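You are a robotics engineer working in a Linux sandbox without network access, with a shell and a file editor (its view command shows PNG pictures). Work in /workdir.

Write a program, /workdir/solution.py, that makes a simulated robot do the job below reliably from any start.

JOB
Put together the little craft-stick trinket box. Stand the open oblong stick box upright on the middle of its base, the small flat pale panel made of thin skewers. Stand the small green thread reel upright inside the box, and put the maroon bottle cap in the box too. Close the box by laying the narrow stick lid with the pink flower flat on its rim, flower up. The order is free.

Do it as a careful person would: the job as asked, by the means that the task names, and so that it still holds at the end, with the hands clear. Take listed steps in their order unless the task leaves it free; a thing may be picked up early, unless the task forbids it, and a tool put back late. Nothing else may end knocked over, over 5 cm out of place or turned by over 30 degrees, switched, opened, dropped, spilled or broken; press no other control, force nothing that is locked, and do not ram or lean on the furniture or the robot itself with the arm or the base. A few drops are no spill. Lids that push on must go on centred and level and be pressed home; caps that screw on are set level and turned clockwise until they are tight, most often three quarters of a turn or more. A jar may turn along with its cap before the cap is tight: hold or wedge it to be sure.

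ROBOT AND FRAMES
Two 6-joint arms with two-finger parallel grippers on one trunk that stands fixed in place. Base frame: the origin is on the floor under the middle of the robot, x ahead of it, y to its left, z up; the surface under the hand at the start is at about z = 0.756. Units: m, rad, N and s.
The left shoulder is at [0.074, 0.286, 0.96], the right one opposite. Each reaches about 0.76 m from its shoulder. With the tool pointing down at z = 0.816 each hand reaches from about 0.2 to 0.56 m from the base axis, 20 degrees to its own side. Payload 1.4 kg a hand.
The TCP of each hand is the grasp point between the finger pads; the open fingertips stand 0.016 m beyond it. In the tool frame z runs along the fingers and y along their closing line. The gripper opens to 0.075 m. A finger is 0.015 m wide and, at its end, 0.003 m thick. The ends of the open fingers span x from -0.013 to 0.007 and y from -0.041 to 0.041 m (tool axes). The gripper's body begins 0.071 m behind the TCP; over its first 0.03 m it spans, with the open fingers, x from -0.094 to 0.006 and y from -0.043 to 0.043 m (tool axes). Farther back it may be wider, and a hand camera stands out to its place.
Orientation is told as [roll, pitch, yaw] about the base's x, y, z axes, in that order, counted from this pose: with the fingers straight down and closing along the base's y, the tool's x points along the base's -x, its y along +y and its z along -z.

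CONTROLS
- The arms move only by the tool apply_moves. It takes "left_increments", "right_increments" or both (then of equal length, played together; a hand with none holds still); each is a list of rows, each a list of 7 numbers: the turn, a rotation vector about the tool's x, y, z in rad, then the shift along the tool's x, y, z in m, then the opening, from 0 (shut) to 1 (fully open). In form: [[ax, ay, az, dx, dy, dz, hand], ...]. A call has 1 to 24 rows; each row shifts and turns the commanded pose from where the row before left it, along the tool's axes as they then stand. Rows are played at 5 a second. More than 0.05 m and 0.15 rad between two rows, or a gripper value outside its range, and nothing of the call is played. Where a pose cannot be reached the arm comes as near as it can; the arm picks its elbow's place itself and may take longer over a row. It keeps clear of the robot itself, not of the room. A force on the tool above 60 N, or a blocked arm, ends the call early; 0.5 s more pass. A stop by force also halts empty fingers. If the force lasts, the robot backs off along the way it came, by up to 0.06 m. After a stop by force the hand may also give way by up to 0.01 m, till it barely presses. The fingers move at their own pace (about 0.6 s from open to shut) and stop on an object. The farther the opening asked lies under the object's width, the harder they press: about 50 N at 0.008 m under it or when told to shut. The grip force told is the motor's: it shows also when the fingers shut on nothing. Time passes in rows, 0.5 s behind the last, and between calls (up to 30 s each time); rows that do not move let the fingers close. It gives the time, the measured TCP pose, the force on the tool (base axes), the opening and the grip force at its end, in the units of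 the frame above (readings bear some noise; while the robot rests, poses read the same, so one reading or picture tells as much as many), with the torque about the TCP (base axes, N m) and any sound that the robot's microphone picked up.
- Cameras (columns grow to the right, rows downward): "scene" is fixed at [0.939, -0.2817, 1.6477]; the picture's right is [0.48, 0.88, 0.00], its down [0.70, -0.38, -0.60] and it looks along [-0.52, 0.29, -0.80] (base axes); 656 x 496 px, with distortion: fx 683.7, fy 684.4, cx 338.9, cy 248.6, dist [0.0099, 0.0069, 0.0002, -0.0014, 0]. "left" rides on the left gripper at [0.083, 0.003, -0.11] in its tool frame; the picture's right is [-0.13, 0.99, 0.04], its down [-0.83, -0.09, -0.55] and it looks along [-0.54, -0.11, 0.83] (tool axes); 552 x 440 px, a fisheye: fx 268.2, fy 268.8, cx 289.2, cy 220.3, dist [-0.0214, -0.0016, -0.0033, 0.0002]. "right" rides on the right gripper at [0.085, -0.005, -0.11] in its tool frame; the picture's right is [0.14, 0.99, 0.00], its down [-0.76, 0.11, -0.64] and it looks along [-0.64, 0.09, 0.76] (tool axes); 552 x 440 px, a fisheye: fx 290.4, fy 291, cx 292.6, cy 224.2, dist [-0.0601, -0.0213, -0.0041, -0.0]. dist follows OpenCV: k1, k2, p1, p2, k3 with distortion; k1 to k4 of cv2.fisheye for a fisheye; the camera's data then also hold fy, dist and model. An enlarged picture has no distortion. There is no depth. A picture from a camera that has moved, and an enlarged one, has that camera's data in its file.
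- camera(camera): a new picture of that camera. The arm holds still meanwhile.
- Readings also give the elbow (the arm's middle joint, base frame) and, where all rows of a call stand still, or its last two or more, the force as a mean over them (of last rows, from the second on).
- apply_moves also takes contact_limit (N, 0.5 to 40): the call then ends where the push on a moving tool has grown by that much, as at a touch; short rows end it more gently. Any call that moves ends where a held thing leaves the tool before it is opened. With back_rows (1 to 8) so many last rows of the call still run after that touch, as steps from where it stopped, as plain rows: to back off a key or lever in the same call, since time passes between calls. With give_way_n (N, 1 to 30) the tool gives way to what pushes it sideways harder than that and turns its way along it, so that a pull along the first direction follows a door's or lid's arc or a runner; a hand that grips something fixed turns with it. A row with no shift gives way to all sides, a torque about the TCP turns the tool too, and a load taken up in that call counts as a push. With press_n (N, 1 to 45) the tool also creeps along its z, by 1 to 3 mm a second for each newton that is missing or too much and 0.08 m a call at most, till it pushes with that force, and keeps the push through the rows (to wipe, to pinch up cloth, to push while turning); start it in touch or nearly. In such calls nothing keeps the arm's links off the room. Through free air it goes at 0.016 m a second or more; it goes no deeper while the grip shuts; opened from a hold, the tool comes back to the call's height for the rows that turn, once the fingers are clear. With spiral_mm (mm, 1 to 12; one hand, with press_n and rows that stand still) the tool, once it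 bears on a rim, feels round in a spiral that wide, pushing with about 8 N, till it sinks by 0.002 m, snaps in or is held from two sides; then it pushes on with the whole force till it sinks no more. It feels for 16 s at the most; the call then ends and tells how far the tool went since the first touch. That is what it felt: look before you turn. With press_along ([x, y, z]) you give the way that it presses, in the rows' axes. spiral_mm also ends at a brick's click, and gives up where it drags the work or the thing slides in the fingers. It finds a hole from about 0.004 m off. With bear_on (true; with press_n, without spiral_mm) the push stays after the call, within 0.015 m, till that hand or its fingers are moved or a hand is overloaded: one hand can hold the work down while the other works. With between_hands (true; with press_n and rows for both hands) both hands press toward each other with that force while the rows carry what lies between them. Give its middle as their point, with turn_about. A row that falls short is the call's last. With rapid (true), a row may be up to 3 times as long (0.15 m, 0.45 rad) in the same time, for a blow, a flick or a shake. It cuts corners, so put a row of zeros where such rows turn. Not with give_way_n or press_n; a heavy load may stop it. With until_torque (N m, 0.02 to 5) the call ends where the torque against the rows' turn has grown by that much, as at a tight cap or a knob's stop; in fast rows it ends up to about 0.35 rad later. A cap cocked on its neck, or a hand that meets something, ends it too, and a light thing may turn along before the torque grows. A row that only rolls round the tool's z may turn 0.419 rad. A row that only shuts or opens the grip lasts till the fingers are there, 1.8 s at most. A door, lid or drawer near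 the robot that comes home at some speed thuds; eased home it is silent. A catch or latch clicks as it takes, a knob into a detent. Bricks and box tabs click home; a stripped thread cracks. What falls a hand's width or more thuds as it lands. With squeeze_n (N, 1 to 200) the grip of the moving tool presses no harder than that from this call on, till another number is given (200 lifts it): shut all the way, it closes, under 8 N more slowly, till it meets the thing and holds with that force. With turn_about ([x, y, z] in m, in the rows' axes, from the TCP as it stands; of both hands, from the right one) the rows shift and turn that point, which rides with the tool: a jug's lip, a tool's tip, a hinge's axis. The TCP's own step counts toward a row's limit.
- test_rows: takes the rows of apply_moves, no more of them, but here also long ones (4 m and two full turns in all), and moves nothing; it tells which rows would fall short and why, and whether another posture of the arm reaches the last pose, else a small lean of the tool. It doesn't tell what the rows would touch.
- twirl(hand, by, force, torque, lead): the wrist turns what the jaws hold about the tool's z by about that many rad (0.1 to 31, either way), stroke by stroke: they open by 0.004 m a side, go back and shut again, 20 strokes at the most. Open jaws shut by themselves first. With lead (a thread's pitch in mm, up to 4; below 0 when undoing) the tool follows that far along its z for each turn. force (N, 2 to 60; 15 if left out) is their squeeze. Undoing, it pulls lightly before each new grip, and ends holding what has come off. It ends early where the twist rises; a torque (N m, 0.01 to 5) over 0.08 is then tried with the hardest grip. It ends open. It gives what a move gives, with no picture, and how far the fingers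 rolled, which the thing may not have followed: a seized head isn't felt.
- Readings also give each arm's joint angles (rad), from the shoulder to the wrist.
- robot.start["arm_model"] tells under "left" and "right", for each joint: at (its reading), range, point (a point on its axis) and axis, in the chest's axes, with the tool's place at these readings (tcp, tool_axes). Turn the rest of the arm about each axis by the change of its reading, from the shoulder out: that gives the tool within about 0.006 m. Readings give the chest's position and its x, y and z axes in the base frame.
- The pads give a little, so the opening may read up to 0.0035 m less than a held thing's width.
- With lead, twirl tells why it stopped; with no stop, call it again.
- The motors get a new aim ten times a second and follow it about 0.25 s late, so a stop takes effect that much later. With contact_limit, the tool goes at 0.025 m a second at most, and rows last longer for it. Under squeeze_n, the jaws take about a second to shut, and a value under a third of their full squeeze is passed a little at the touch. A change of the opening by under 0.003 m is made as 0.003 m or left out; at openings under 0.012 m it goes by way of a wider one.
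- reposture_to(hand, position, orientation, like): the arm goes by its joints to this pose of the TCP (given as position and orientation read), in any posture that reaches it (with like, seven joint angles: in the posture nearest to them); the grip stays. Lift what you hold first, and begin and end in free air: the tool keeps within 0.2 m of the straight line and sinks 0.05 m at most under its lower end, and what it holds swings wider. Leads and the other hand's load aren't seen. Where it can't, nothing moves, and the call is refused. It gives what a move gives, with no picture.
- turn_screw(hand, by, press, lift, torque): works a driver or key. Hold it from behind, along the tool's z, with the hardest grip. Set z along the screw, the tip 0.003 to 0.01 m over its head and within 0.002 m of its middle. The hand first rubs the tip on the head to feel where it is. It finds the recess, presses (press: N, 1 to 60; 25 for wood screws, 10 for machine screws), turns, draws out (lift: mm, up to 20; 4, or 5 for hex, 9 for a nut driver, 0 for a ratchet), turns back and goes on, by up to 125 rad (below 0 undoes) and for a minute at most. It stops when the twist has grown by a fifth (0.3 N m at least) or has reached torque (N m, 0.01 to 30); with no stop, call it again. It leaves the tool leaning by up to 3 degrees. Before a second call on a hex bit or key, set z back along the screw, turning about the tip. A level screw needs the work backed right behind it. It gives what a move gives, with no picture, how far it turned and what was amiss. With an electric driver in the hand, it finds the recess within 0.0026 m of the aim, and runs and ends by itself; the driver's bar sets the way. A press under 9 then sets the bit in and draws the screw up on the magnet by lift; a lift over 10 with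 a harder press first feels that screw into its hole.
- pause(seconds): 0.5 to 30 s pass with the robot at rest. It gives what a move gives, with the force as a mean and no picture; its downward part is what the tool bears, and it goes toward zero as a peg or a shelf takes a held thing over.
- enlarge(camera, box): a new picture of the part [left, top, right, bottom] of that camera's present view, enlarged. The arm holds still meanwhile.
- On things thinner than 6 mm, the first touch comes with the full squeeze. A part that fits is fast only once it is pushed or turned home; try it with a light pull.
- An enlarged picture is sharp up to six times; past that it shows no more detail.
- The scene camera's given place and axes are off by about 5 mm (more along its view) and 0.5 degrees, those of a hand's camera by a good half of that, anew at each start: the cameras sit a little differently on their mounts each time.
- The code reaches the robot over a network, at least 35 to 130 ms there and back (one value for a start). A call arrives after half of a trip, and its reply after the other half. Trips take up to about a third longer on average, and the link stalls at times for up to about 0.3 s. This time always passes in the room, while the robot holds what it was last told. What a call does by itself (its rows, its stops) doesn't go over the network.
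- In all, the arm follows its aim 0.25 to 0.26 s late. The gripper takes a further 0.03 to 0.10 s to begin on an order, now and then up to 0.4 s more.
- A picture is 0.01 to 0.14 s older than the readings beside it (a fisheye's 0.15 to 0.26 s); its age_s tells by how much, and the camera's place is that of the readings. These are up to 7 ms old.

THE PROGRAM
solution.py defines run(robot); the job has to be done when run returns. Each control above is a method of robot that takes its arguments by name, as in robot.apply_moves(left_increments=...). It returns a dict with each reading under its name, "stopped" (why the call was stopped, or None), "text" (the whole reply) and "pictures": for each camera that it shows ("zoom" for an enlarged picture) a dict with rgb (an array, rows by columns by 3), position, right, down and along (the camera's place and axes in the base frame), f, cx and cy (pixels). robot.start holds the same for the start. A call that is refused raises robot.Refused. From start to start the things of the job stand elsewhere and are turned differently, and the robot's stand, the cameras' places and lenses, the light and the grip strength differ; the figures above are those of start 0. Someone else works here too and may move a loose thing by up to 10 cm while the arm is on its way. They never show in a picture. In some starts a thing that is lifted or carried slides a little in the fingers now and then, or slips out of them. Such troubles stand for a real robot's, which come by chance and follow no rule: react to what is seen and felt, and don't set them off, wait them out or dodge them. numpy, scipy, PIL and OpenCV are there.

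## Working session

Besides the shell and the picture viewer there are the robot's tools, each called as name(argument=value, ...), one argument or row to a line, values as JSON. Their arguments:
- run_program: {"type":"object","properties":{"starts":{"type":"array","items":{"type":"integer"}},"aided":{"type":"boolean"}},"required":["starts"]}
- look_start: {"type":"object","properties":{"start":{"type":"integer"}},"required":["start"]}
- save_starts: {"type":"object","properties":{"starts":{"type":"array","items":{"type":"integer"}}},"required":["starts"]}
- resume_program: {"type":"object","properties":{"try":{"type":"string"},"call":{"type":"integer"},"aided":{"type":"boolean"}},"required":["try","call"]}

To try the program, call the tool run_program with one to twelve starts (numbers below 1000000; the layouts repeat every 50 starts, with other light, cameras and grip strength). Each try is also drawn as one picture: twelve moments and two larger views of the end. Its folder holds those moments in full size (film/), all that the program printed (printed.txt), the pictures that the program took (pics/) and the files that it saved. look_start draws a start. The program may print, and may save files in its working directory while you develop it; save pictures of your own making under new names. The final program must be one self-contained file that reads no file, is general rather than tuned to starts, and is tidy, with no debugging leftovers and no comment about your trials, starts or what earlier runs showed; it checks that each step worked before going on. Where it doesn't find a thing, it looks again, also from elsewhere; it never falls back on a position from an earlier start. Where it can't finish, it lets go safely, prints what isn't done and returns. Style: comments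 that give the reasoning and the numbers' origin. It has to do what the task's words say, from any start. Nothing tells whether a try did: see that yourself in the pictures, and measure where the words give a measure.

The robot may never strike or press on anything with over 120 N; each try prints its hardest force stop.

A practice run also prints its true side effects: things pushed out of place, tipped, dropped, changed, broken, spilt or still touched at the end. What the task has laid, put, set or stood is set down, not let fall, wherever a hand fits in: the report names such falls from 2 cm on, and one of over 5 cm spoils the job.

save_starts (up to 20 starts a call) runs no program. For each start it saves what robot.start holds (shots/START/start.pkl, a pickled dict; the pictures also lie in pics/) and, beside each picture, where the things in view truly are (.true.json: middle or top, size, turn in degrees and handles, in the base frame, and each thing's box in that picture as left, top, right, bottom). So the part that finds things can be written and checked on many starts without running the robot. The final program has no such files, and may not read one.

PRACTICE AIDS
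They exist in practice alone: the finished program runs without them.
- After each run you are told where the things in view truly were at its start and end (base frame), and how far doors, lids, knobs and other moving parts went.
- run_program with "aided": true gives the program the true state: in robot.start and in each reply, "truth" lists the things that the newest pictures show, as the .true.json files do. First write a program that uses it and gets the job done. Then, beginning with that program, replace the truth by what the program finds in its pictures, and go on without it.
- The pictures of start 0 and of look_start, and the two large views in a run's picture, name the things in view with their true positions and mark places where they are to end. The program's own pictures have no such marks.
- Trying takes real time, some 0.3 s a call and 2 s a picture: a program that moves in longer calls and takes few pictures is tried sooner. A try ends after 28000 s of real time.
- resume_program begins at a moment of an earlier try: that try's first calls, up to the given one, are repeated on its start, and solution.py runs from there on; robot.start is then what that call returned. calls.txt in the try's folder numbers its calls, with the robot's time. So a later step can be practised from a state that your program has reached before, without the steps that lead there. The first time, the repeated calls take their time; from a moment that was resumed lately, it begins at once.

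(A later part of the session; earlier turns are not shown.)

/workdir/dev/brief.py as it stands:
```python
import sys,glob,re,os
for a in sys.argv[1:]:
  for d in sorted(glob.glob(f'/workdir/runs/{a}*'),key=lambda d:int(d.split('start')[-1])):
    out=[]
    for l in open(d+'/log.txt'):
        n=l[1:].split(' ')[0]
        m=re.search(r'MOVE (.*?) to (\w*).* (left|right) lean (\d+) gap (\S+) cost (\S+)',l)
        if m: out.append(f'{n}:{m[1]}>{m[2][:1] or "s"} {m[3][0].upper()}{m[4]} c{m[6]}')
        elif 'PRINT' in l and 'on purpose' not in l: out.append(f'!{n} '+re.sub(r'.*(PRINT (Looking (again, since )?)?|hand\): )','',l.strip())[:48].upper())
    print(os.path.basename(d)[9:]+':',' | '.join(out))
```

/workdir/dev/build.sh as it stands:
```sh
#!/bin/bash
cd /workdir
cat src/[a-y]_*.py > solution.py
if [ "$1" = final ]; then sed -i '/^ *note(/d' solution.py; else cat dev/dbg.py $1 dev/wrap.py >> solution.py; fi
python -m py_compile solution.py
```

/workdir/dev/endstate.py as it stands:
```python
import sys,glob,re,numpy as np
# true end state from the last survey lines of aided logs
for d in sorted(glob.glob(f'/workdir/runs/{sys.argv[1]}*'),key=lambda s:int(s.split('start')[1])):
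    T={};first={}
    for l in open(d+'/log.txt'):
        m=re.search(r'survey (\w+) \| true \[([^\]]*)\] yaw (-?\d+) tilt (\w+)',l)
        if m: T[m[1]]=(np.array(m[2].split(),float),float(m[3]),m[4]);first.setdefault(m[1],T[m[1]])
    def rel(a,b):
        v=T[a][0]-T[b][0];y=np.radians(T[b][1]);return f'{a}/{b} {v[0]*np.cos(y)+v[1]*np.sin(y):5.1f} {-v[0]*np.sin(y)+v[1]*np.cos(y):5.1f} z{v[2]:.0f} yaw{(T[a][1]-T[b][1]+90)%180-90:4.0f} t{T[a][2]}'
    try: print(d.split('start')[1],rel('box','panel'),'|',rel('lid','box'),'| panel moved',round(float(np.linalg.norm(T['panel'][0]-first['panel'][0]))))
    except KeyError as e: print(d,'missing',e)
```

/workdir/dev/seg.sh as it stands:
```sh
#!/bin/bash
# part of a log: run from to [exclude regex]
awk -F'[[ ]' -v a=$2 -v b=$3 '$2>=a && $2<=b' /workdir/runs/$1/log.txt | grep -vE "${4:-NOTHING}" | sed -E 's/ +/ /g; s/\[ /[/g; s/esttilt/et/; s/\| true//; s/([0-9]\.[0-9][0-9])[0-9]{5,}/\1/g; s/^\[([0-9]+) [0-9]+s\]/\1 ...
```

```bash
cd /workdir && python dev/brief.py 051 | cut -c1-700; python dev/endstate.py 051; grep -h climb runs/051_*/log.txt | awk '{print $NF}' | sort -n | tail -8 | tr '\n' ' '
```

```text
256: 8:box>s R30 c13.2 | 71:cap>b L20 c2.6 | 198:reel>b L30 c3.9 | 326:box>p R30 c3.4 | 423:lid>b R35 c3.7 | !507 THE TRINKET BOX IS PUT TOGETHER.
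257: 9:box>p R30 c14.8 | 80:cap>b L30 c3.6 | 179:reel>b L30 c7.3 | 284:lid>b R20 c4.1 | !367 THE TRINKET BOX IS PUT TOGETHER.
258: 9:box>p L30 c11.8 | 73:cap>b L20 c2.9 | 183:reel>b L20 c5.5 | 288:lid>b L10 c3.1 | !370 THE TRINKET BOX IS PUT TOGETHER.
259: 8:box>s R20 c14.5 | 66:cap>b L20 c2.6 | !79 THE CAP IS NO LONGER AS IT WAS. | 88:cap>b L20 c3.0 | 204:reel>b L30 c4.4 | 323:box>p R30 c3.7 | 398:lid>b R35 c4.3 | !485 THE TRINKET BOX IS PUT TOGETHER.
260: 8:box>s R20 c12.3 | 72:cap>b L20 c2.7 | 184:reel>b R30 c3.9 | 280:box>p R20 c2.6 | 352:lid>b R20 c2.9 | !433 THE TRINKET BOX IS PUT TOGETHER.
261: 9:box>p R40 c14.5 | 71:cap>b L20 c2.9 | 180:reel>b L30 c7.7 | 325:lid>b L30 c4.8 | !406 THE TRINKET BOX IS PUT TOGETHER.
262: 8:box>p L30 c11.1 | 83:cap>b L30 c3.6 | 199:reel>b L20 c3.6 | 309:lid>b L20 c2.5 | !400 THE TRINKET BOX IS PUT TOGETHER.
263: 8:cap>b R35 c5.2 | 123:box>p R10 c7.9 | 197:reel>b R30 c3.9 | 301:lid>b R0 c3.3 | !368 THE TRINKET BOX IS PUT TOGETHER.
264: 9:cap>b R30 c3.6 | 120:reel>b R30 c4.3 | 213:box>p R10 c2.5 | !237 THE HELD THING LEFT THE TOOL; THE COMMANDED POSE | 261:box>p R20 c2.5 | 343:lid>b R10 c2.5 | !372 THE HELD THING LEFT THE TOOL; THE COMMANDED POSE | 393:lid>b R20 c2.5 | !501 THE TRINKET BOX IS PUT TOGETHER.
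265: 8:box>s R30 c12.4 | 72:cap>b L20 c2.6 | 193:reel>b L20 c3.6 | 296:box>p L30 c2.8 | 400:lid>b R30 c3.1 | !471 THE TRINKET BOX IS PUT TOGETHER.
266: 8:box>s R0 c14.1 | !34 THE HELD THING LEFT THE TOOL; THE COMMANDED POSE | 46:box>s R10 c14.1 | 104:cap>b L30 c3.8 | !190 THE BOX IS NO LONGER AS IT WAS. | 227:cap>b R30 c3.3 | 330:reel>b R30 c3.9 | 433:box>p R30 c2.7 | 516:lid>b R20 c3.0 | !592 THE TRINKET BOX IS PUT TOGETHER.
267: 8:box>p R30 c9.7 | 74:cap>b L20 c2.9 | 183:reel>b L20 c3.6 | 290:lid>b R20 c2.5 | !374 THE TRINKET BOX IS PUT TOGETHER.
256 box/panel   4.1   2.2 z7 yaw   1 t0 | lid/box  -0.8  -2.0 z46 yaw  -3 t0 | panel moved 0
257 box/panel  -0.7   2.3 z7 yaw   1 t0 | lid/box  -0.6   0.1 z45 yaw   1 t0 | panel moved 0
258 box/panel  -3.2   0.6 z7 yaw  -1 t0 | lid/box  -0.4  -0.2 z45 yaw   1 t0 | panel moved 0
259 box/panel  -1.9  -0.3 z7 yaw   0 t0 | lid/box   0.2  -3.0 z45 yaw   1 t0 | panel moved 0
260 box/panel  -2.6  -2.3 z7 yaw   0 t0 | lid/box   0.4   0.8 z45 yaw  -2 t0 | panel moved 0
261 box/panel  -1.7   3.0 z7 yaw   1 t0 | lid/box  -4.8   1.5 z46 yaw   0 t0 | panel moved 0
262 box/panel  -3.5  -4.6 z7 yaw  -1 t0 | lid/box  -2.4   2.7 z45 yaw   1 t0 | panel moved 0
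263 box/panel  -5.6   4.4 z7 yaw   1 t0 | lid/box   0.9  -0.4 z45 yaw  -1 t0 | panel moved 0
264 box/panel  -1.6  -1.0 z7 yaw   1 t0 | lid/box  -1.5   0.6 z46 yaw   0 t0 | panel moved 0
265 box/panel  -1.0   0.7 z7 yaw   0 t0 | lid/box  -1.0  -0.0 z45 yaw   1 t0 | panel moved 0
266 box/panel  -3.2   0.2 z7 yaw   0 t0 | lid/box  -1.2  -2.2 z46 yaw   1 t0 | panel moved 0
267 box/panel  -2.3  -1.0 z7 yaw  -4 t0 | lid/box  -1.7  -3.0 z45 yaw   3 t0 | panel moved 0
1.8 2.2 2.4 2.6 2.7 3.0 4.3 5.7 
```

```bash
cd /workdir && dev/seg.sh 051_start266 176 191 "fit cap" 140 | cut -c1-140; echo; dev/seg.sh 051_start259 70 88 "fit lid|fit box|fit panel|fit reel|survey [plbr]" 130 | cut -c1-130|head -24; grep inside runs/051_start266/log.txt | tail -2
```

```text
176 hold cap 3.4 None  [438. -103. 769.] yaw -37 tilt 5 err [-6. -10.7 10.1] et 4.8
176 miss [2.3 -1.6 -6.6 -3.1 -1.3 -0.6] press 5.3 stalls 0 lead [-7.2 7. 27.2 -21. -19.1 5.5] margins [15.1 40.3]
178 fit box 0 0.93 [0.1 0.3 -0.3 0.1 -0.1 0.2] #118
178 look box [77.4 0.9]  [433.4 -124.7 757. ] yaw -109 tilt 0 err [-5.1 -8.9 6.1] et 0.0
179 hold cap 3.4 None  [439. -104. 769.] yaw -37 tilt 5 err [-5.9 -9.7 9.2] et 5.0
179 miss [1.1 -1.3 -6.1 -3. -1.1 -0.5] press 4.0 stalls 0 lead [-7.6 7. 22.5 -20.1 -16.5 5. ] margins [15.4 40.7]
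181 fit box 0 0.81 [-1.8 -0.1 1.2 -1.5 -1.2 0.2] #123
181 look box [76.8 0.9]  [432.4 -123.7 755. ] yaw -109 tilt 3 err [-6.4 -9.4 9.2] et 0.0
182 hold cap 3.4 None  [439. -103. 766.] yaw -37 tilt 5 err [-6.6 -10.8 9.8] et 4.4
182 miss [-0.4 -0.7 -2.6 -4.2 -2. -0.2] press 4.8 stalls 0 lead [-6.3 8.8 26.8 -29.1 -16.1 5.2] margins [15.1 40.8]
184 fit box 0 0.51 [-2.4 0.5 1. -0.8 -0.6 2. ] #128
184 fit box 0.12 0.48 [-2.6 0.6 1.1 -0.7 -0.6 2. ] #129
184 look box [77.4 0.9]  [432.4 -123.7 752. ] yaw -109 tilt 6 err [-9.1 -8.5 13.2] et 0.0
185 hold cap 3.6 None  [440. -104. 764.] yaw -36 tilt 8 err [-6.2 -11.1 12.3] et 6.6
185 miss [-2.3 0.9 -2.2 -1.1 0.4 0.9] press 5.8 stalls 0 lead [-6.5 -17. 36.1 -29.4 -11.6 -3.3] margins [33.5 51.5]
187 fit box 0 0.48 [-0.6 1.2 -0.3 -0.8 -0.5 0.9] #134
187 fit box 0.12 0.48 [-0.4 1.1 -0.4 -0.8 -0.6 0.8] #135
188 search box [(0.56, [-5.0, 4.0]), (0.2, [20.0, -25.0])] #136
189 fit box 0.0 0.67 [5.3 -2.5 -0.9 -0.5 -0.3 2. ] #137
189 fit box 0.0 0.46 [3.9 -2.1 -0.2 -0.4 -0.3 5.3] #138
190 fit box 0.0 0.58 [-6.9 4.3 -0.2 0. 0.4 0.9] #139
190 fit box 0.0 0.62 [-10.9 6.4 -0.2 -0.3 0.3 7.6] #140
190 fit box 0.0 0.47 [-1. 1.3 -0.3 -0.5 -0.4 1.3] #141
190 fit box 0.0 0.66 [0.2 1.1 -0.9 -0.4 -0.3 -1.9] #142
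190 fit box 0.15 0.69 [6. -2.8 -0.8 -0.9 -0.7 1.7] #143
190 look box [77.4 0.9]  [432.4 -123.7 751. ] yaw -109 tilt 8 err [-9.1 -7.2 13.3] et 0.0
190 PRINT Looking again, since the box is no longer as it was.
191 seat cost 2.2 [560. 0. 760.] -45

70 fit cap 0.0 0.7 [4.8 0.3 -3. 0.8 4. 0. ] #38
70 fit cap 0.1 1.0 [-8.9 3.1 11.5 -0.8 -2. 0. ] #39
70 look cap [100. 1.7]  [424. 109. 756.] yaw -67 tilt 0 err [0.1 -9.1 7.5] et 0.0
70 bias left [-3.5 -10.1 3.5] shift [-4.9 -0.9 11.5] False
73 fit cap 0 0.92 [0.1 0.4 0.3 -0.7 -1.8 0. ] #40
73 look cap [100. 1.7]  [424. 109. 756.] yaw -67 tilt 0 err [0.2 -8.6 7.8] et 0.0
73 miss [-8.7 2.1 -57.2 0.4 0.8 -0.1] press 0.0 stalls 0 lead [-2.9 13.3 0.4 2.6 -6.1 -2.2] margins [134.9 54.3]
75 fit cap 0 0.97 [-1.1 -0.1 -0.7 -0.7 -1.8 0. ] #41
75 look cap [100. 1.8]  [448. 105. 756.] yaw -67 tilt 0 err [-24.9 -4.8 7.1] et 0.0
75 miss [-2.5 0. -40.8 -0. 0.4 -0.1] press 2.1 stalls 0 lead [-2.9 19. 4.6 -2.1 -2.1 -1.8] margins [144.8 57.6]
77 fit cap 0 0.0 [0. 0. 0. 0. 0. 0.] #42
77 fit cap 0.1 0.0 [0. 0. 0. 0. 0. 0.] #43
77 fit cap 0.12 0.0 [0. 0. 0. 0. 0. 0.] #44
77 fit cap 0.22 0.0 [0. 0. 0. 0. 0. 0.] #45
78 search cap [] #46
79 fit cap 0.0 0.0 [4.3 -3.4 0.5 0. 0.1 -0. ] #47
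79 fit cap 0.1 0.0 [-3.3 0.4 -0.3 -0. -0.1 -0. ] #48
79 fit cap 0.15 0.0 [4. -2.9 0.7 0.3 0.5 -0. ] #49
79 fit cap 0.25 0.0 [-3. 0.1 -0.5 -0. -0.6 0. ] #50
79 PRINT Looking again, since the cap is no longer as it was.
87 fit cap -0.1 0.0 [0. 0. 0. 0. 0. 0.] #58
87 fit cap 0.0 0.0 [0. 0. 0. 0. 0. 0.] #59
88 fit cap 0.0 0.9 [7.3 1.1 6.2 0. 0. -0. ] #60
88 survey cap  [505. 97. 756.] yaw -67 tilt 0 err [2.9 1.5 4. ] et 0.0
[511 419s] inside reel [21.7 -0.9  9. ] 0 true [20.1 -1.6 10. ]
[516 419s] inside cap [-19.1   1.5   9.6] 0 true [-19.4  -0.1  10. ]
```

```bash
cd /workdir && dev/build.sh final && python dev/lint.py | grep -v " top"; grep -n -E "note|truth|open\(|pickle|imwrite" solution.py; md5sum solution.py; cp solution.py dev/final_a.py; tail -25 solution.py
```

```text
unused globals {'run'}
unused in attempt {'found'}
unused in aim {'height'}
unused attrs set()
unused methods set()
long []
382:    camera's axes; `doubt` is the covariance of the step from the guess to the truth. Returns the
f56d5c41398b23010082c798ec05b8af  solution.py
            print("Not done: the box does not stand on the middle of its base.")
        for thing in self.unsettled():
            print(f"Not done: the {thing.name} is not in its place in the box.")
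        if not self.box_closed():
            print("Not done: the lid does not lie flat on the box.")


def run(robot):
    job = Job(robot)
    # A job takes four to seven moves; the other rounds are for mishaps.
    for _ in range(20):
        try:
            if job.round():
                print("The trinket box is put together.")
                return
        except (Trouble, robot.Refused) as trouble:
            print(f"Looking again, since {trouble}.")
        except Stuck as reason:
            print(f"Giving up, since {reason}.")
            break
    try:
        job.survey()  # which first empties the hands and parks them
    except (Trouble, robot.Refused) as trouble:
        print(f"The hands are not parked, since {trouble}.")
    job.report()
```

run_program(
  starts=[30,31,32,33,34,35,36,37,38,39],
)

```text
start 30: the program ran to its end; ended at 387 s after 453 calls; force stops 0; side effects: none; picture: runs/052_start30/film.png
truly, at the start (base frame, m): stick box middle [0.487, -0.25, 0.776], turned -38.0 degrees; middle of the skewer panel, across the skewers top [0.574, -0.021, 0.76], turned 54.0 degrees; green thread reel middle [0.534, 0.157, 0.763], turned 57.0 degrees; stick box top [0.486, -0.252, 0.762], turned -34.0 degrees; maroon bottle cap middle [0.376, 0.184, 0.759], turned 61.0 degrees; flower lid middle [0.357, -0.117, 0.766], turned 12.0 degrees; peg lever middle [0.414, 0.104, 0.764], turned to -0.0 degrees (shut 0.0, open 16.0); clamping peg middle [0.414, 0.111, 0.756], turned -89.0 degrees; skewer panel middle [0.574, -0.021, 0.756], turned 54.0 degrees
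truly, at the end (base frame, m): stick box middle [0.573, -0.024, 0.783], turned 137.0 degrees; middle of the skewer panel, across the skewers top [0.574, -0.021, 0.76], turned 54.0 degrees; green thread reel middle [0.557, -0.008, 0.779], turned 22.0 degrees; stick box top [0.574, -0.022, 0.769], turned 142.0 degrees; maroon bottle cap middle [0.592, -0.033, 0.775], turned 78.0 degrees; flower lid middle [0.576, -0.02, 0.818], turned 145.0 degrees
truly, parts that move: peg lever turns from 0 (shut) to 16 (open) degrees: -0 at the start, -0 to -0 on the way, -0 at the end
The trinket box is put together.

start 31: the program ran to its end; ended at 456 s after 571 calls; force stops 0; side effects: none; picture: runs/052_start31/film.png
truly, at the start (base frame, m): stick box middle [0.535, -0.17, 0.79], turned 94.0 degrees; middle of the skewer panel, across the skewers top [0.466, 0.029, 0.775], turned 59.0 degrees; green thread reel middle [0.483, 0.174, 0.777], turned 47.0 degrees; stick box top [0.538, -0.17, 0.777], turned 98.0 degrees; maroon bottle cap middle [0.51, 0.317, 0.773], turned 9.0 degrees; flower lid middle [0.395, -0.11, 0.781], turned 15.0 degrees; peg lever middle [0.409, 0.145, 0.778], turned to -0.0 degrees (shut 0.0, open 16.0); clamping peg middle [0.41, 0.152, 0.771], turned -96.0 degrees; skewer panel middle [0.466, 0.029, 0.771], turned 59.0 degrees; white tape liner middle [0.654, -0.595, 0.839], its own corners [[0.663, -0.571, 0.838], [0.613, -0.639, 0.836], [0.633, -0.627, 0.839], [0.7, -0.562, 0.845]], 100% lying open
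truly, at the end (base frame, m): stick box middle [0.464, 0.025, 0.797], turned 143.0 degrees; middle of the skewer panel, across the skewers top [0.466, 0.029, 0.775], turned 59.0 degrees; green thread reel middle [0.448, 0.039, 0.794], turned 13.0 degrees; stick box top [0.466, 0.027, 0.784], turned 147.0 degrees; maroon bottle cap middle [0.484, 0.018, 0.79], turned 49.0 degrees; flower lid middle [0.467, 0.028, 0.833], turned 153.0 degrees; cotton rag middle [0.542, 0.666, 0.768], its own corners [[0.397, 0.802, 0.769], [0.403, 0.542, 0.77], [0.668, 0.54, 0.768], [0.664, 0.8, 0.77]], 100% lying open; purple tape piece middle [0.35, -0.921, 0.771], turned -101.0 degrees
truly, parts that move: peg lever turns from 0 (shut) to 16 (open) degrees: -0 at the start, -0 to -0 on the way, -0 at the end
Looking again, since the lid is not where it was.
Looking again, since the right arm stopped: stopped in row 11 (right hand): the held thing left the tool; the commanded pose is now the measured one.
The trinket box is put together.

start 32: the program ran to its end; ended at 384 s after 459 calls; force stops 0; side effects: none; picture: runs/052_start32/film.png
truly, at the start (base frame, m): stick box middle [0.505, -0.312, 0.783], turned 130.0 degrees; middle of the skewer panel, across the skewers top [0.575, -0.152, 0.767], turned -72.0 degrees; green thread reel middle [0.582, 0.063, 0.77], turned 122.0 degrees; stick box top [0.507, -0.31, 0.769], turned 135.0 degrees; maroon bottle cap middle [0.451, 0.159, 0.766], turned 170.0 degrees; flower lid middle [0.358, -0.205, 0.773], turned -144.0 degrees; peg lever middle [0.406, -0.058, 0.771], turned to -0.0 degrees (shut 0.0, open 16.0); clamping peg middle [0.406, -0.052, 0.764], turned -91.0 degrees; skewer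 panel middle [0.575, -0.152, 0.764], turned -72.0 degrees
truly, at the end (base frame, m): stick box middle [0.575, -0.155, 0.79], turned -168.0 degrees; middle of the skewer panel, across the skewers top [0.575, -0.152, 0.767], turned -72.0 degrees; green thread reel middle [0.554, -0.158, 0.786], turned 168.0 degrees; stick box top [0.574, -0.153, 0.776], turned -163.0 degrees; maroon bottle cap middle [0.594, -0.15, 0.782], turned -170.0 degrees; flower lid middle [0.572, -0.152, 0.826], turned -158.0 degrees
truly, parts that move: peg lever turns from 0 (shut) to 16 (open) degrees: -0 at the start, -0 to -0 on the way, -0 at the end
The trinket box is put together.

start 33: the program ran to its end; ended at 290 s after 366 calls; force stops 0; side effects: none; picture: runs/052_start33/film.png
truly, at the start (base frame, m): stick box middle [0.469, -0.304, 0.777], turned 58.0 degrees; middle of the skewer panel, across the skewers top [0.486, -0.057, 0.762], turned 73.0 degrees; green thread reel middle [0.399, -0.002, 0.764], turned 77.0 degrees; stick box top [0.472, -0.305, 0.764], turned 62.0 degrees; maroon bottle cap middle [0.497, 0.259, 0.76], turned 100.0 degrees; flower lid middle [0.37, -0.162, 0.767], turned -153.0 degrees; peg lever middle [0.398, 0.073, 0.765], turned to -0.0 degrees (shut 0.0, open 16.0); clamping peg middle [0.399, 0.079, 0.758], turned -97.0 degrees; skewer panel middle [0.486, -0.057, 0.758], turned 73.0 degrees
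truly, at the end (base frame, m): stick box middle [0.488, -0.055, 0.784], turned 157.0 degrees; green thread reel middle [0.468, -0.047, 0.781], turned 101.0 degrees; stick box top [0.489, -0.053, 0.771], turned 161.0 degrees; maroon bottle cap middle [0.507, -0.059, 0.777], turned 27.0 degrees; flower lid middle [0.489, -0.05, 0.82], turned 167.0 degrees
truly, parts that move: peg lever turns from 0 (shut) to 16 (open) degrees: -0 at the start, -0 to -0 on the way, -0 at the end
The trinket box is put together.

start 34: the program ran to its end; ended at 363 s after 422 calls; force stops 0; side effects: none; picture: runs/052_start34/film.png
truly, at the start (base frame, m): stick box middle [0.565, -0.165, 0.777], turned -123.0 degrees; middle of the skewer panel, across the skewers top [0.524, -0.011, 0.762], turned -88.0 degrees; green thread reel middle [0.557, 0.076, 0.764], turned -67.0 degrees; stick box top [0.563, -0.164, 0.764], turned -118.0 degrees; maroon bottle cap middle [0.456, 0.202, 0.76], turned 3.0 degrees; flower lid middle [0.359, -0.197, 0.768], turned -122.0 degrees; peg lever middle [0.429, 0.071, 0.765], turned to -0.0 degrees (shut 0.0, open 16.0); clamping peg middle [0.429, 0.077, 0.758], turned -96.0 degrees; skewer panel middle [0.524, -0.011, 0.758], turned -88.0 degrees; wood chip middle [0.692, -0.301, 0.832], turned -121.0 degrees
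truly, at the end (base frame, m): stick box middle [0.524, -0.01, 0.784], turned 177.0 degrees; green thread reel middle [0.504, -0.008, 0.781], turned -53.0 degrees; stick box top [0.524, -0.008, 0.771], turned -179.0 degrees; maroon bottle cap middle [0.545, -0.01, 0.777], turned -56.0 degrees; flower lid middle [0.523, -0.006, 0.82], turned -173.0 degrees
truly, parts that move: peg lever turns from 0 (shut) to 16 (open) degrees: -0 at the start, -0 to -0 on the way, -0 at the end
Looking again, since the reel is no longer as it was.
The trinket box is put together.

start 35: the program ran to its end; ended at 346 s after 453 calls; force stops 0; side effects: none; picture: runs/052_start35/film.png
truly, at the start (base frame, m): stick box middle [0.545, -0.047, 0.783], turned 76.0 degrees; middle of the skewer panel, across the skewers top [0.418, 0.092, 0.768], turned -90.0 degrees; green thread reel middle [0.573, 0.142, 0.77], turned -7.0 degrees; stick box top [0.548, -0.047, 0.77], turned 81.0 degrees; maroon bottle cap middle [0.323, 0.339, 0.766], turned 147.0 degrees; flower lid middle [0.363, -0.064, 0.773], turned -54.0 degrees; peg lever middle [0.403, 0.181, 0.771], turned to -0.0 degrees (shut 0.0, open 16.0); clamping peg middle [0.403, 0.187, 0.764], turned -91.0 degrees; skewer panel middle [0.418, 0.092, 0.764], turned -90.0 degrees; pen stand with a star middle [0.697, 0.078, 0.802], turned -134.0 degrees
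truly, at the end (base frame, m): stick box middle [0.415, 0.084, 0.79], turned 175.0 degrees; middle of the skewer panel, across the skewers top [0.418, 0.092, 0.768], turned -90.0 degrees; green thread reel middle [0.393, 0.086, 0.787], turned -9.0 degrees; stick box top [0.415, 0.086, 0.777], turned 179.0 degrees; maroon bottle cap middle [0.435, 0.087, 0.783], turned 34.0 degrees; flower lid middle [0.415, 0.087, 0.826], turned -174.0 degrees
truly, parts that move: peg lever turns from 0 (shut) to 16 (open) degrees: -0 at the start, -0 to -0 on the way, -0 at the end
Looking again, since the cap is no longer as it was.
Looking again, since the left arm stopped: stopped in row 1 (left hand): the held thing left the tool; the commanded pose is now the measured one.
The trinket box is put together.

start 36: the program ran to its end; ended at 380 s after 475 calls; force stops 0; side effects: none; picture: runs/052_start36/film.png
truly, at the start (base frame, m): stick box middle [0.574, -0.181, 0.786], turned -84.0 degrees; middle of the skewer panel, across the skewers top [0.589, 0.019, 0.77], turned -138.0 degrees; green thread reel middle [0.4, 0.173, 0.773], turned -147.0 degrees; stick box top [0.572, -0.182, 0.772], turned -79.0 degrees; maroon bottle cap middle [0.528, 0.256, 0.769], turned -150.0 degrees; flower lid middle [0.408, -0.045, 0.776], turned -96.0 degrees; peg lever middle [0.44, 0.131, 0.774], turned to -0.0 degrees (shut 0.0, open 16.0); clamping peg middle [0.44, 0.137, 0.767], turned -91.0 degrees; skewer panel middle [0.589, 0.019, 0.767], turned -138.0 degrees
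truly, at the end (base frame, m): stick box middle [0.583, 0.014, 0.793], turned 125.0 degrees; green thread reel middle [0.571, 0.032, 0.789], turned 162.0 degrees; maroon bottle cap middle [0.598, 0.0, 0.785], turned -123.0 degrees; flower lid middle [0.583, 0.015, 0.828], turned -46.0 degrees
truly, parts that move: peg lever turns from 0 (shut) to 16 (open) degrees: -0 at the start, -0 to -0 on the way, -0 at the end
Looking again, since the box is not where it was.
The trinket box is put together.

start 37: the program ran to its end; ended at 454 s after 555 calls; force stops 0; side effects: none; picture: runs/052_start37/film.png
truly, at the start (base frame, m): stick box middle [0.494, -0.219, 0.788], turned 98.0 degrees; middle of the skewer panel, across the skewers top [0.458, 0.038, 0.772], turned -156.0 degrees; green thread reel middle [0.468, 0.297, 0.775], turned 110.0 degrees; stick box top [0.496, -0.219, 0.774], turned 102.0 degrees; maroon bottle cap middle [0.377, 0.308, 0.771], turned -82.0 degrees; flower lid middle [0.334, -0.187, 0.778], turned -20.0 degrees; peg lever middle [0.371, 0.122, 0.776], turned to -0.0 degrees (shut 0.0, open 16.0); clamping peg middle [0.371, 0.129, 0.768], turned -89.0 degrees; skewer panel middle [0.458, 0.038, 0.768], turned -156.0 degrees
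truly, at the end (base frame, m): stick box middle [0.454, 0.042, 0.795], turned 107.0 degrees; middle of the skewer panel, across the skewers top [0.458, 0.039, 0.772], turned -156.0 degrees; green thread reel middle [0.45, 0.063, 0.791], turned 36.0 degrees; stick box top [0.456, 0.043, 0.781], turned 112.0 degrees; maroon bottle cap middle [0.461, 0.026, 0.787], turned -104.0 degrees; flower lid middle [0.457, 0.041, 0.83], turned -65.0 degrees; cotton rag middle [0.431, 0.663, 0.766], its own corners [[0.269, 0.778, 0.766], [0.31, 0.521, 0.767], [0.573, 0.556, 0.766], [0.533, 0.812, 0.767]], 100% lying open
truly, parts that move: peg lever turns from 0 (shut) to 16 (open) degrees: -0 at the start, -0 to -0 on the way, -0 at the end
Looking again, since the right arm stopped: stopped in row 9 (right hand): the held thing left the tool; the commanded pose is now the measured one.
The trinket box is put together.

start 38: the program ran to its end; ended at 340 s after 461 calls; force stops 0; side effects: none; picture: runs/052_start38/film.png
truly, at the start (base frame, m): stick box middle [0.556, -0.072, 0.786], turned -2.0 degrees; middle of the skewer panel, across the skewers top [0.573, 0.097, 0.771], turned 84.0 degrees; green thread reel middle [0.428, 0.245, 0.773], turned 37.0 degrees; stick box top [0.556, -0.074, 0.773], turned 3.0 degrees; maroon bottle cap middle [0.496, 0.27, 0.769], turned 38.0 degrees; flower lid middle [0.424, -0.105, 0.777], turned 77.0 degrees; peg lever middle [0.42, 0.139, 0.774], turned to -0.0 degrees (shut 0.0, open 16.0); clamping peg middle [0.42, 0.145, 0.767], turned -91.0 degrees; skewer panel middle [0.573, 0.097, 0.767], turned 84.0 degrees
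truly, at the end (base frame, m): stick box middle [0.568, 0.098, 0.793], turned 168.0 degrees; middle of the skewer panel, across the skewers top [0.573, 0.097, 0.771], turned 84.0 degrees; green thread reel middle [0.547, 0.103, 0.79], turned 32.0 degrees; stick box top [0.568, 0.1, 0.78], turned 172.0 degrees; maroon bottle cap middle [0.589, 0.099, 0.786], turned 87.0 degrees; flower lid middle [0.563, 0.101, 0.829], turned -180.0 degrees; cotton rag middle [0.499, 0.695, 0.764], its own corners [[0.342, 0.816, 0.765], [0.373, 0.558, 0.766], [0.637, 0.583, 0.764], [0.607, 0.841, 0.766]], 100% lying open
truly, parts that move: peg lever turns from 0 (shut) to 16 (open) degrees: -0 at the start, -0 to -0 on the way, -0 at the end
The trinket box is put together.

start 39: the program ran to its end; ended at 401 s after 521 calls; force stops 0; side effects: none; picture: runs/052_start39/film.png
truly, at the start (base frame, m): stick box middle [0.55, -0.15, 0.791], turned 8.0 degrees; middle of the skewer panel, across the skewers top [0.573, 0.02, 0.775], turned 70.0 degrees; green thread reel middle [0.47, 0.002, 0.778], turned 174.0 degrees; stick box top [0.551, -0.153, 0.777], turned 12.0 degrees; maroon bottle cap middle [0.61, 0.256, 0.774], turned -122.0 degrees; flower lid middle [0.412, -0.157, 0.781], turned -15.0 degrees; peg lever middle [0.453, 0.099, 0.779], turned to -0.0 degrees (shut 0.0, open 16.0); clamping peg middle [0.454, 0.106, 0.771], turned -96.0 degrees; skewer panel middle [0.573, 0.02, 0.772], turned 70.0 degrees
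truly, at the end (base frame, m): stick box middle [0.572, 0.022, 0.798], turned 153.0 degrees; green thread reel middle [0.553, 0.032, 0.794], turned -104.0 degrees; stick box top [0.573, 0.024, 0.784], turned 158.0 degrees; maroon bottle cap middle [0.592, 0.017, 0.79], turned 135.0 degrees; flower lid middle [0.574, 0.022, 0.833], turned -18.0 degrees; cotton rag middle [0.577, 0.595, 0.769], its own corners [[0.432, 0.73, 0.77], [0.44, 0.47, 0.77], [0.705, 0.471, 0.769], [0.698, 0.73, 0.77]], 100% lying open
truly, parts that move: peg lever turns from 0 (shut) to 16 (open) degrees: -0 at the start, -0 to -0 on the way, -0 at the end
The trinket box is put together.
```

```bash
cd /workdir && ls runs/052_start31 runs/052_start31/film; ls runs/052_start31/pics | tail -14; tail -14 runs/052_start31/calls.txt
```

```text
runs/052_start31:
calls.txt
film
film.png
pics
printed.txt
solution.py

runs/052_start31/film:
00_0s.png
01_29s.png
02_57s.png
03_80s.png
04_106s.png
05_133s.png
06_167s.png
07_209s.png
08_252s.png
09_309s.png
10_391s.png
11_456s.png
603_zoom.json
603_zoom.png
604_zoom.json
604_zoom.png
605_zoom.json
605_zoom.png
606_zoom.json
606_zoom.png
607_zoom.json
607_zoom.png
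608_zoom.json
608_zoom.png
609_zoom.json
609_zoom.png
558 451.3 s apply_moves
559 451.4 s camera
560 451.6 s enlarge
561 451.9 s enlarge
562 452.0 s enlarge
563 453.6 s enlarge
564 453.8 s enlarge
565 454.0 s enlarge
566 454.3 s enlarge
567 454.5 s enlarge
568 455.0 s enlarge
569 455.2 s enlarge
570 455.4 s enlarge
571 455.9 s enlarge
```

```bash
cd /workdir && cat > dev/ends.py <<'EOF'
import sys,glob,cv2,numpy as np,os
tiles=[]
for d in sorted(glob.glob(f'runs/{sys.argv[1]}_start*')):
    P=sorted(glob.glob(d+'/pics/*.png'),key=lambda p:int(os.path.basename(p).split('_')[0]))
    k=max(i for i,p in enumerate(P) if 'scene' in p)
    im=cv2.resize(cv2.imread(P[k+1]),(330,330),interpolation=cv2.INTER_AREA)
    cv2.putText(im,d.split('start')[1],(5,25),0,0.9,(0,0,255),2);tiles.append(im)
while len(tiles)%5: tiles.append(tiles[0]*0)
cv2.imwrite('dev/a.png',np.vstack([np.hstack(tiles[i:i+5]) for i in range(0,len(tiles),5)]))
EOF
python dev/ends.py 052
```

```text
(no output)
```

View /workdir/dev/a.png

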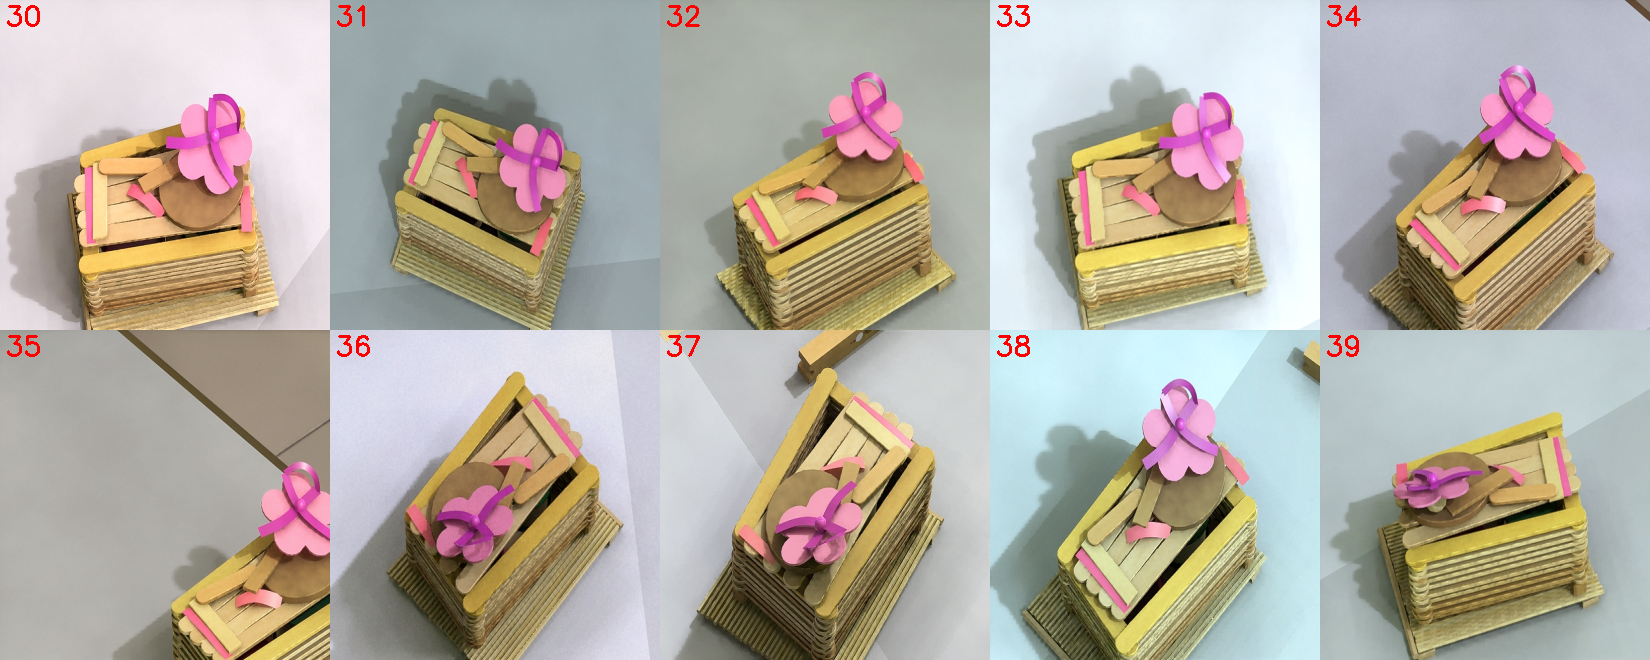

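```bash
cd /workdir && md5sum solution.py dev/final_a.py && wc -l solution.py && python dev/lint.py; for s in 31 34 35 36 37; do echo "=== $s"; ls runs/052_start$s | head -20; cat runs/052_start$s/printed.txt; done
```

```text
f56d5c41398b23010082c798ec05b8af  solution.py
f56d5c41398b23010082c798ec05b8af  dev/final_a.py
1903 solution.py
unused globals {'run'}
undefined x top
undefined y top
undefined outer top
undefined inner top
undefined side top
undefined low top
undefined high top
undefined lean top
undefined gap top
undefined cost top
unused in attempt {'found'}
unused in aim {'height'}
unused attrs set()
unused methods set()
long []
=== 31
calls.txt
film
film.png
pics
printed.txt
solution.py
Looking again, since the lid is not where it was.
Looking again, since the right arm stopped: stopped in row 11 (right hand): the held thing left the tool; the commanded pose is now the measured one.
The trinket box is put together.
=== 34
calls.txt
film
film.png
pics
printed.txt
solution.py
Looking again, since the reel is no longer as it was.
The trinket box is put together.
=== 35
calls.txt
film
film.png
pics
printed.txt
solution.py
Looking again, since the cap is no longer as it was.
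Looking again, since the left arm stopped: stopped in row 1 (left hand): the held thing left the tool; the commanded pose is now the measured one.
The trinket box is put together.
=== 36
calls.txt
film
film.png
pics
printed.txt
solution.py
Looking again, since the box is not where it was.
The trinket box is put together.
=== 37
calls.txt
film
film.png
pics
printed.txt
solution.py
Looking again, since the right arm stopped: stopped in row 9 (right hand): the held thing left the tool; the commanded pose is now the measured one.
The trinket box is put together.
```

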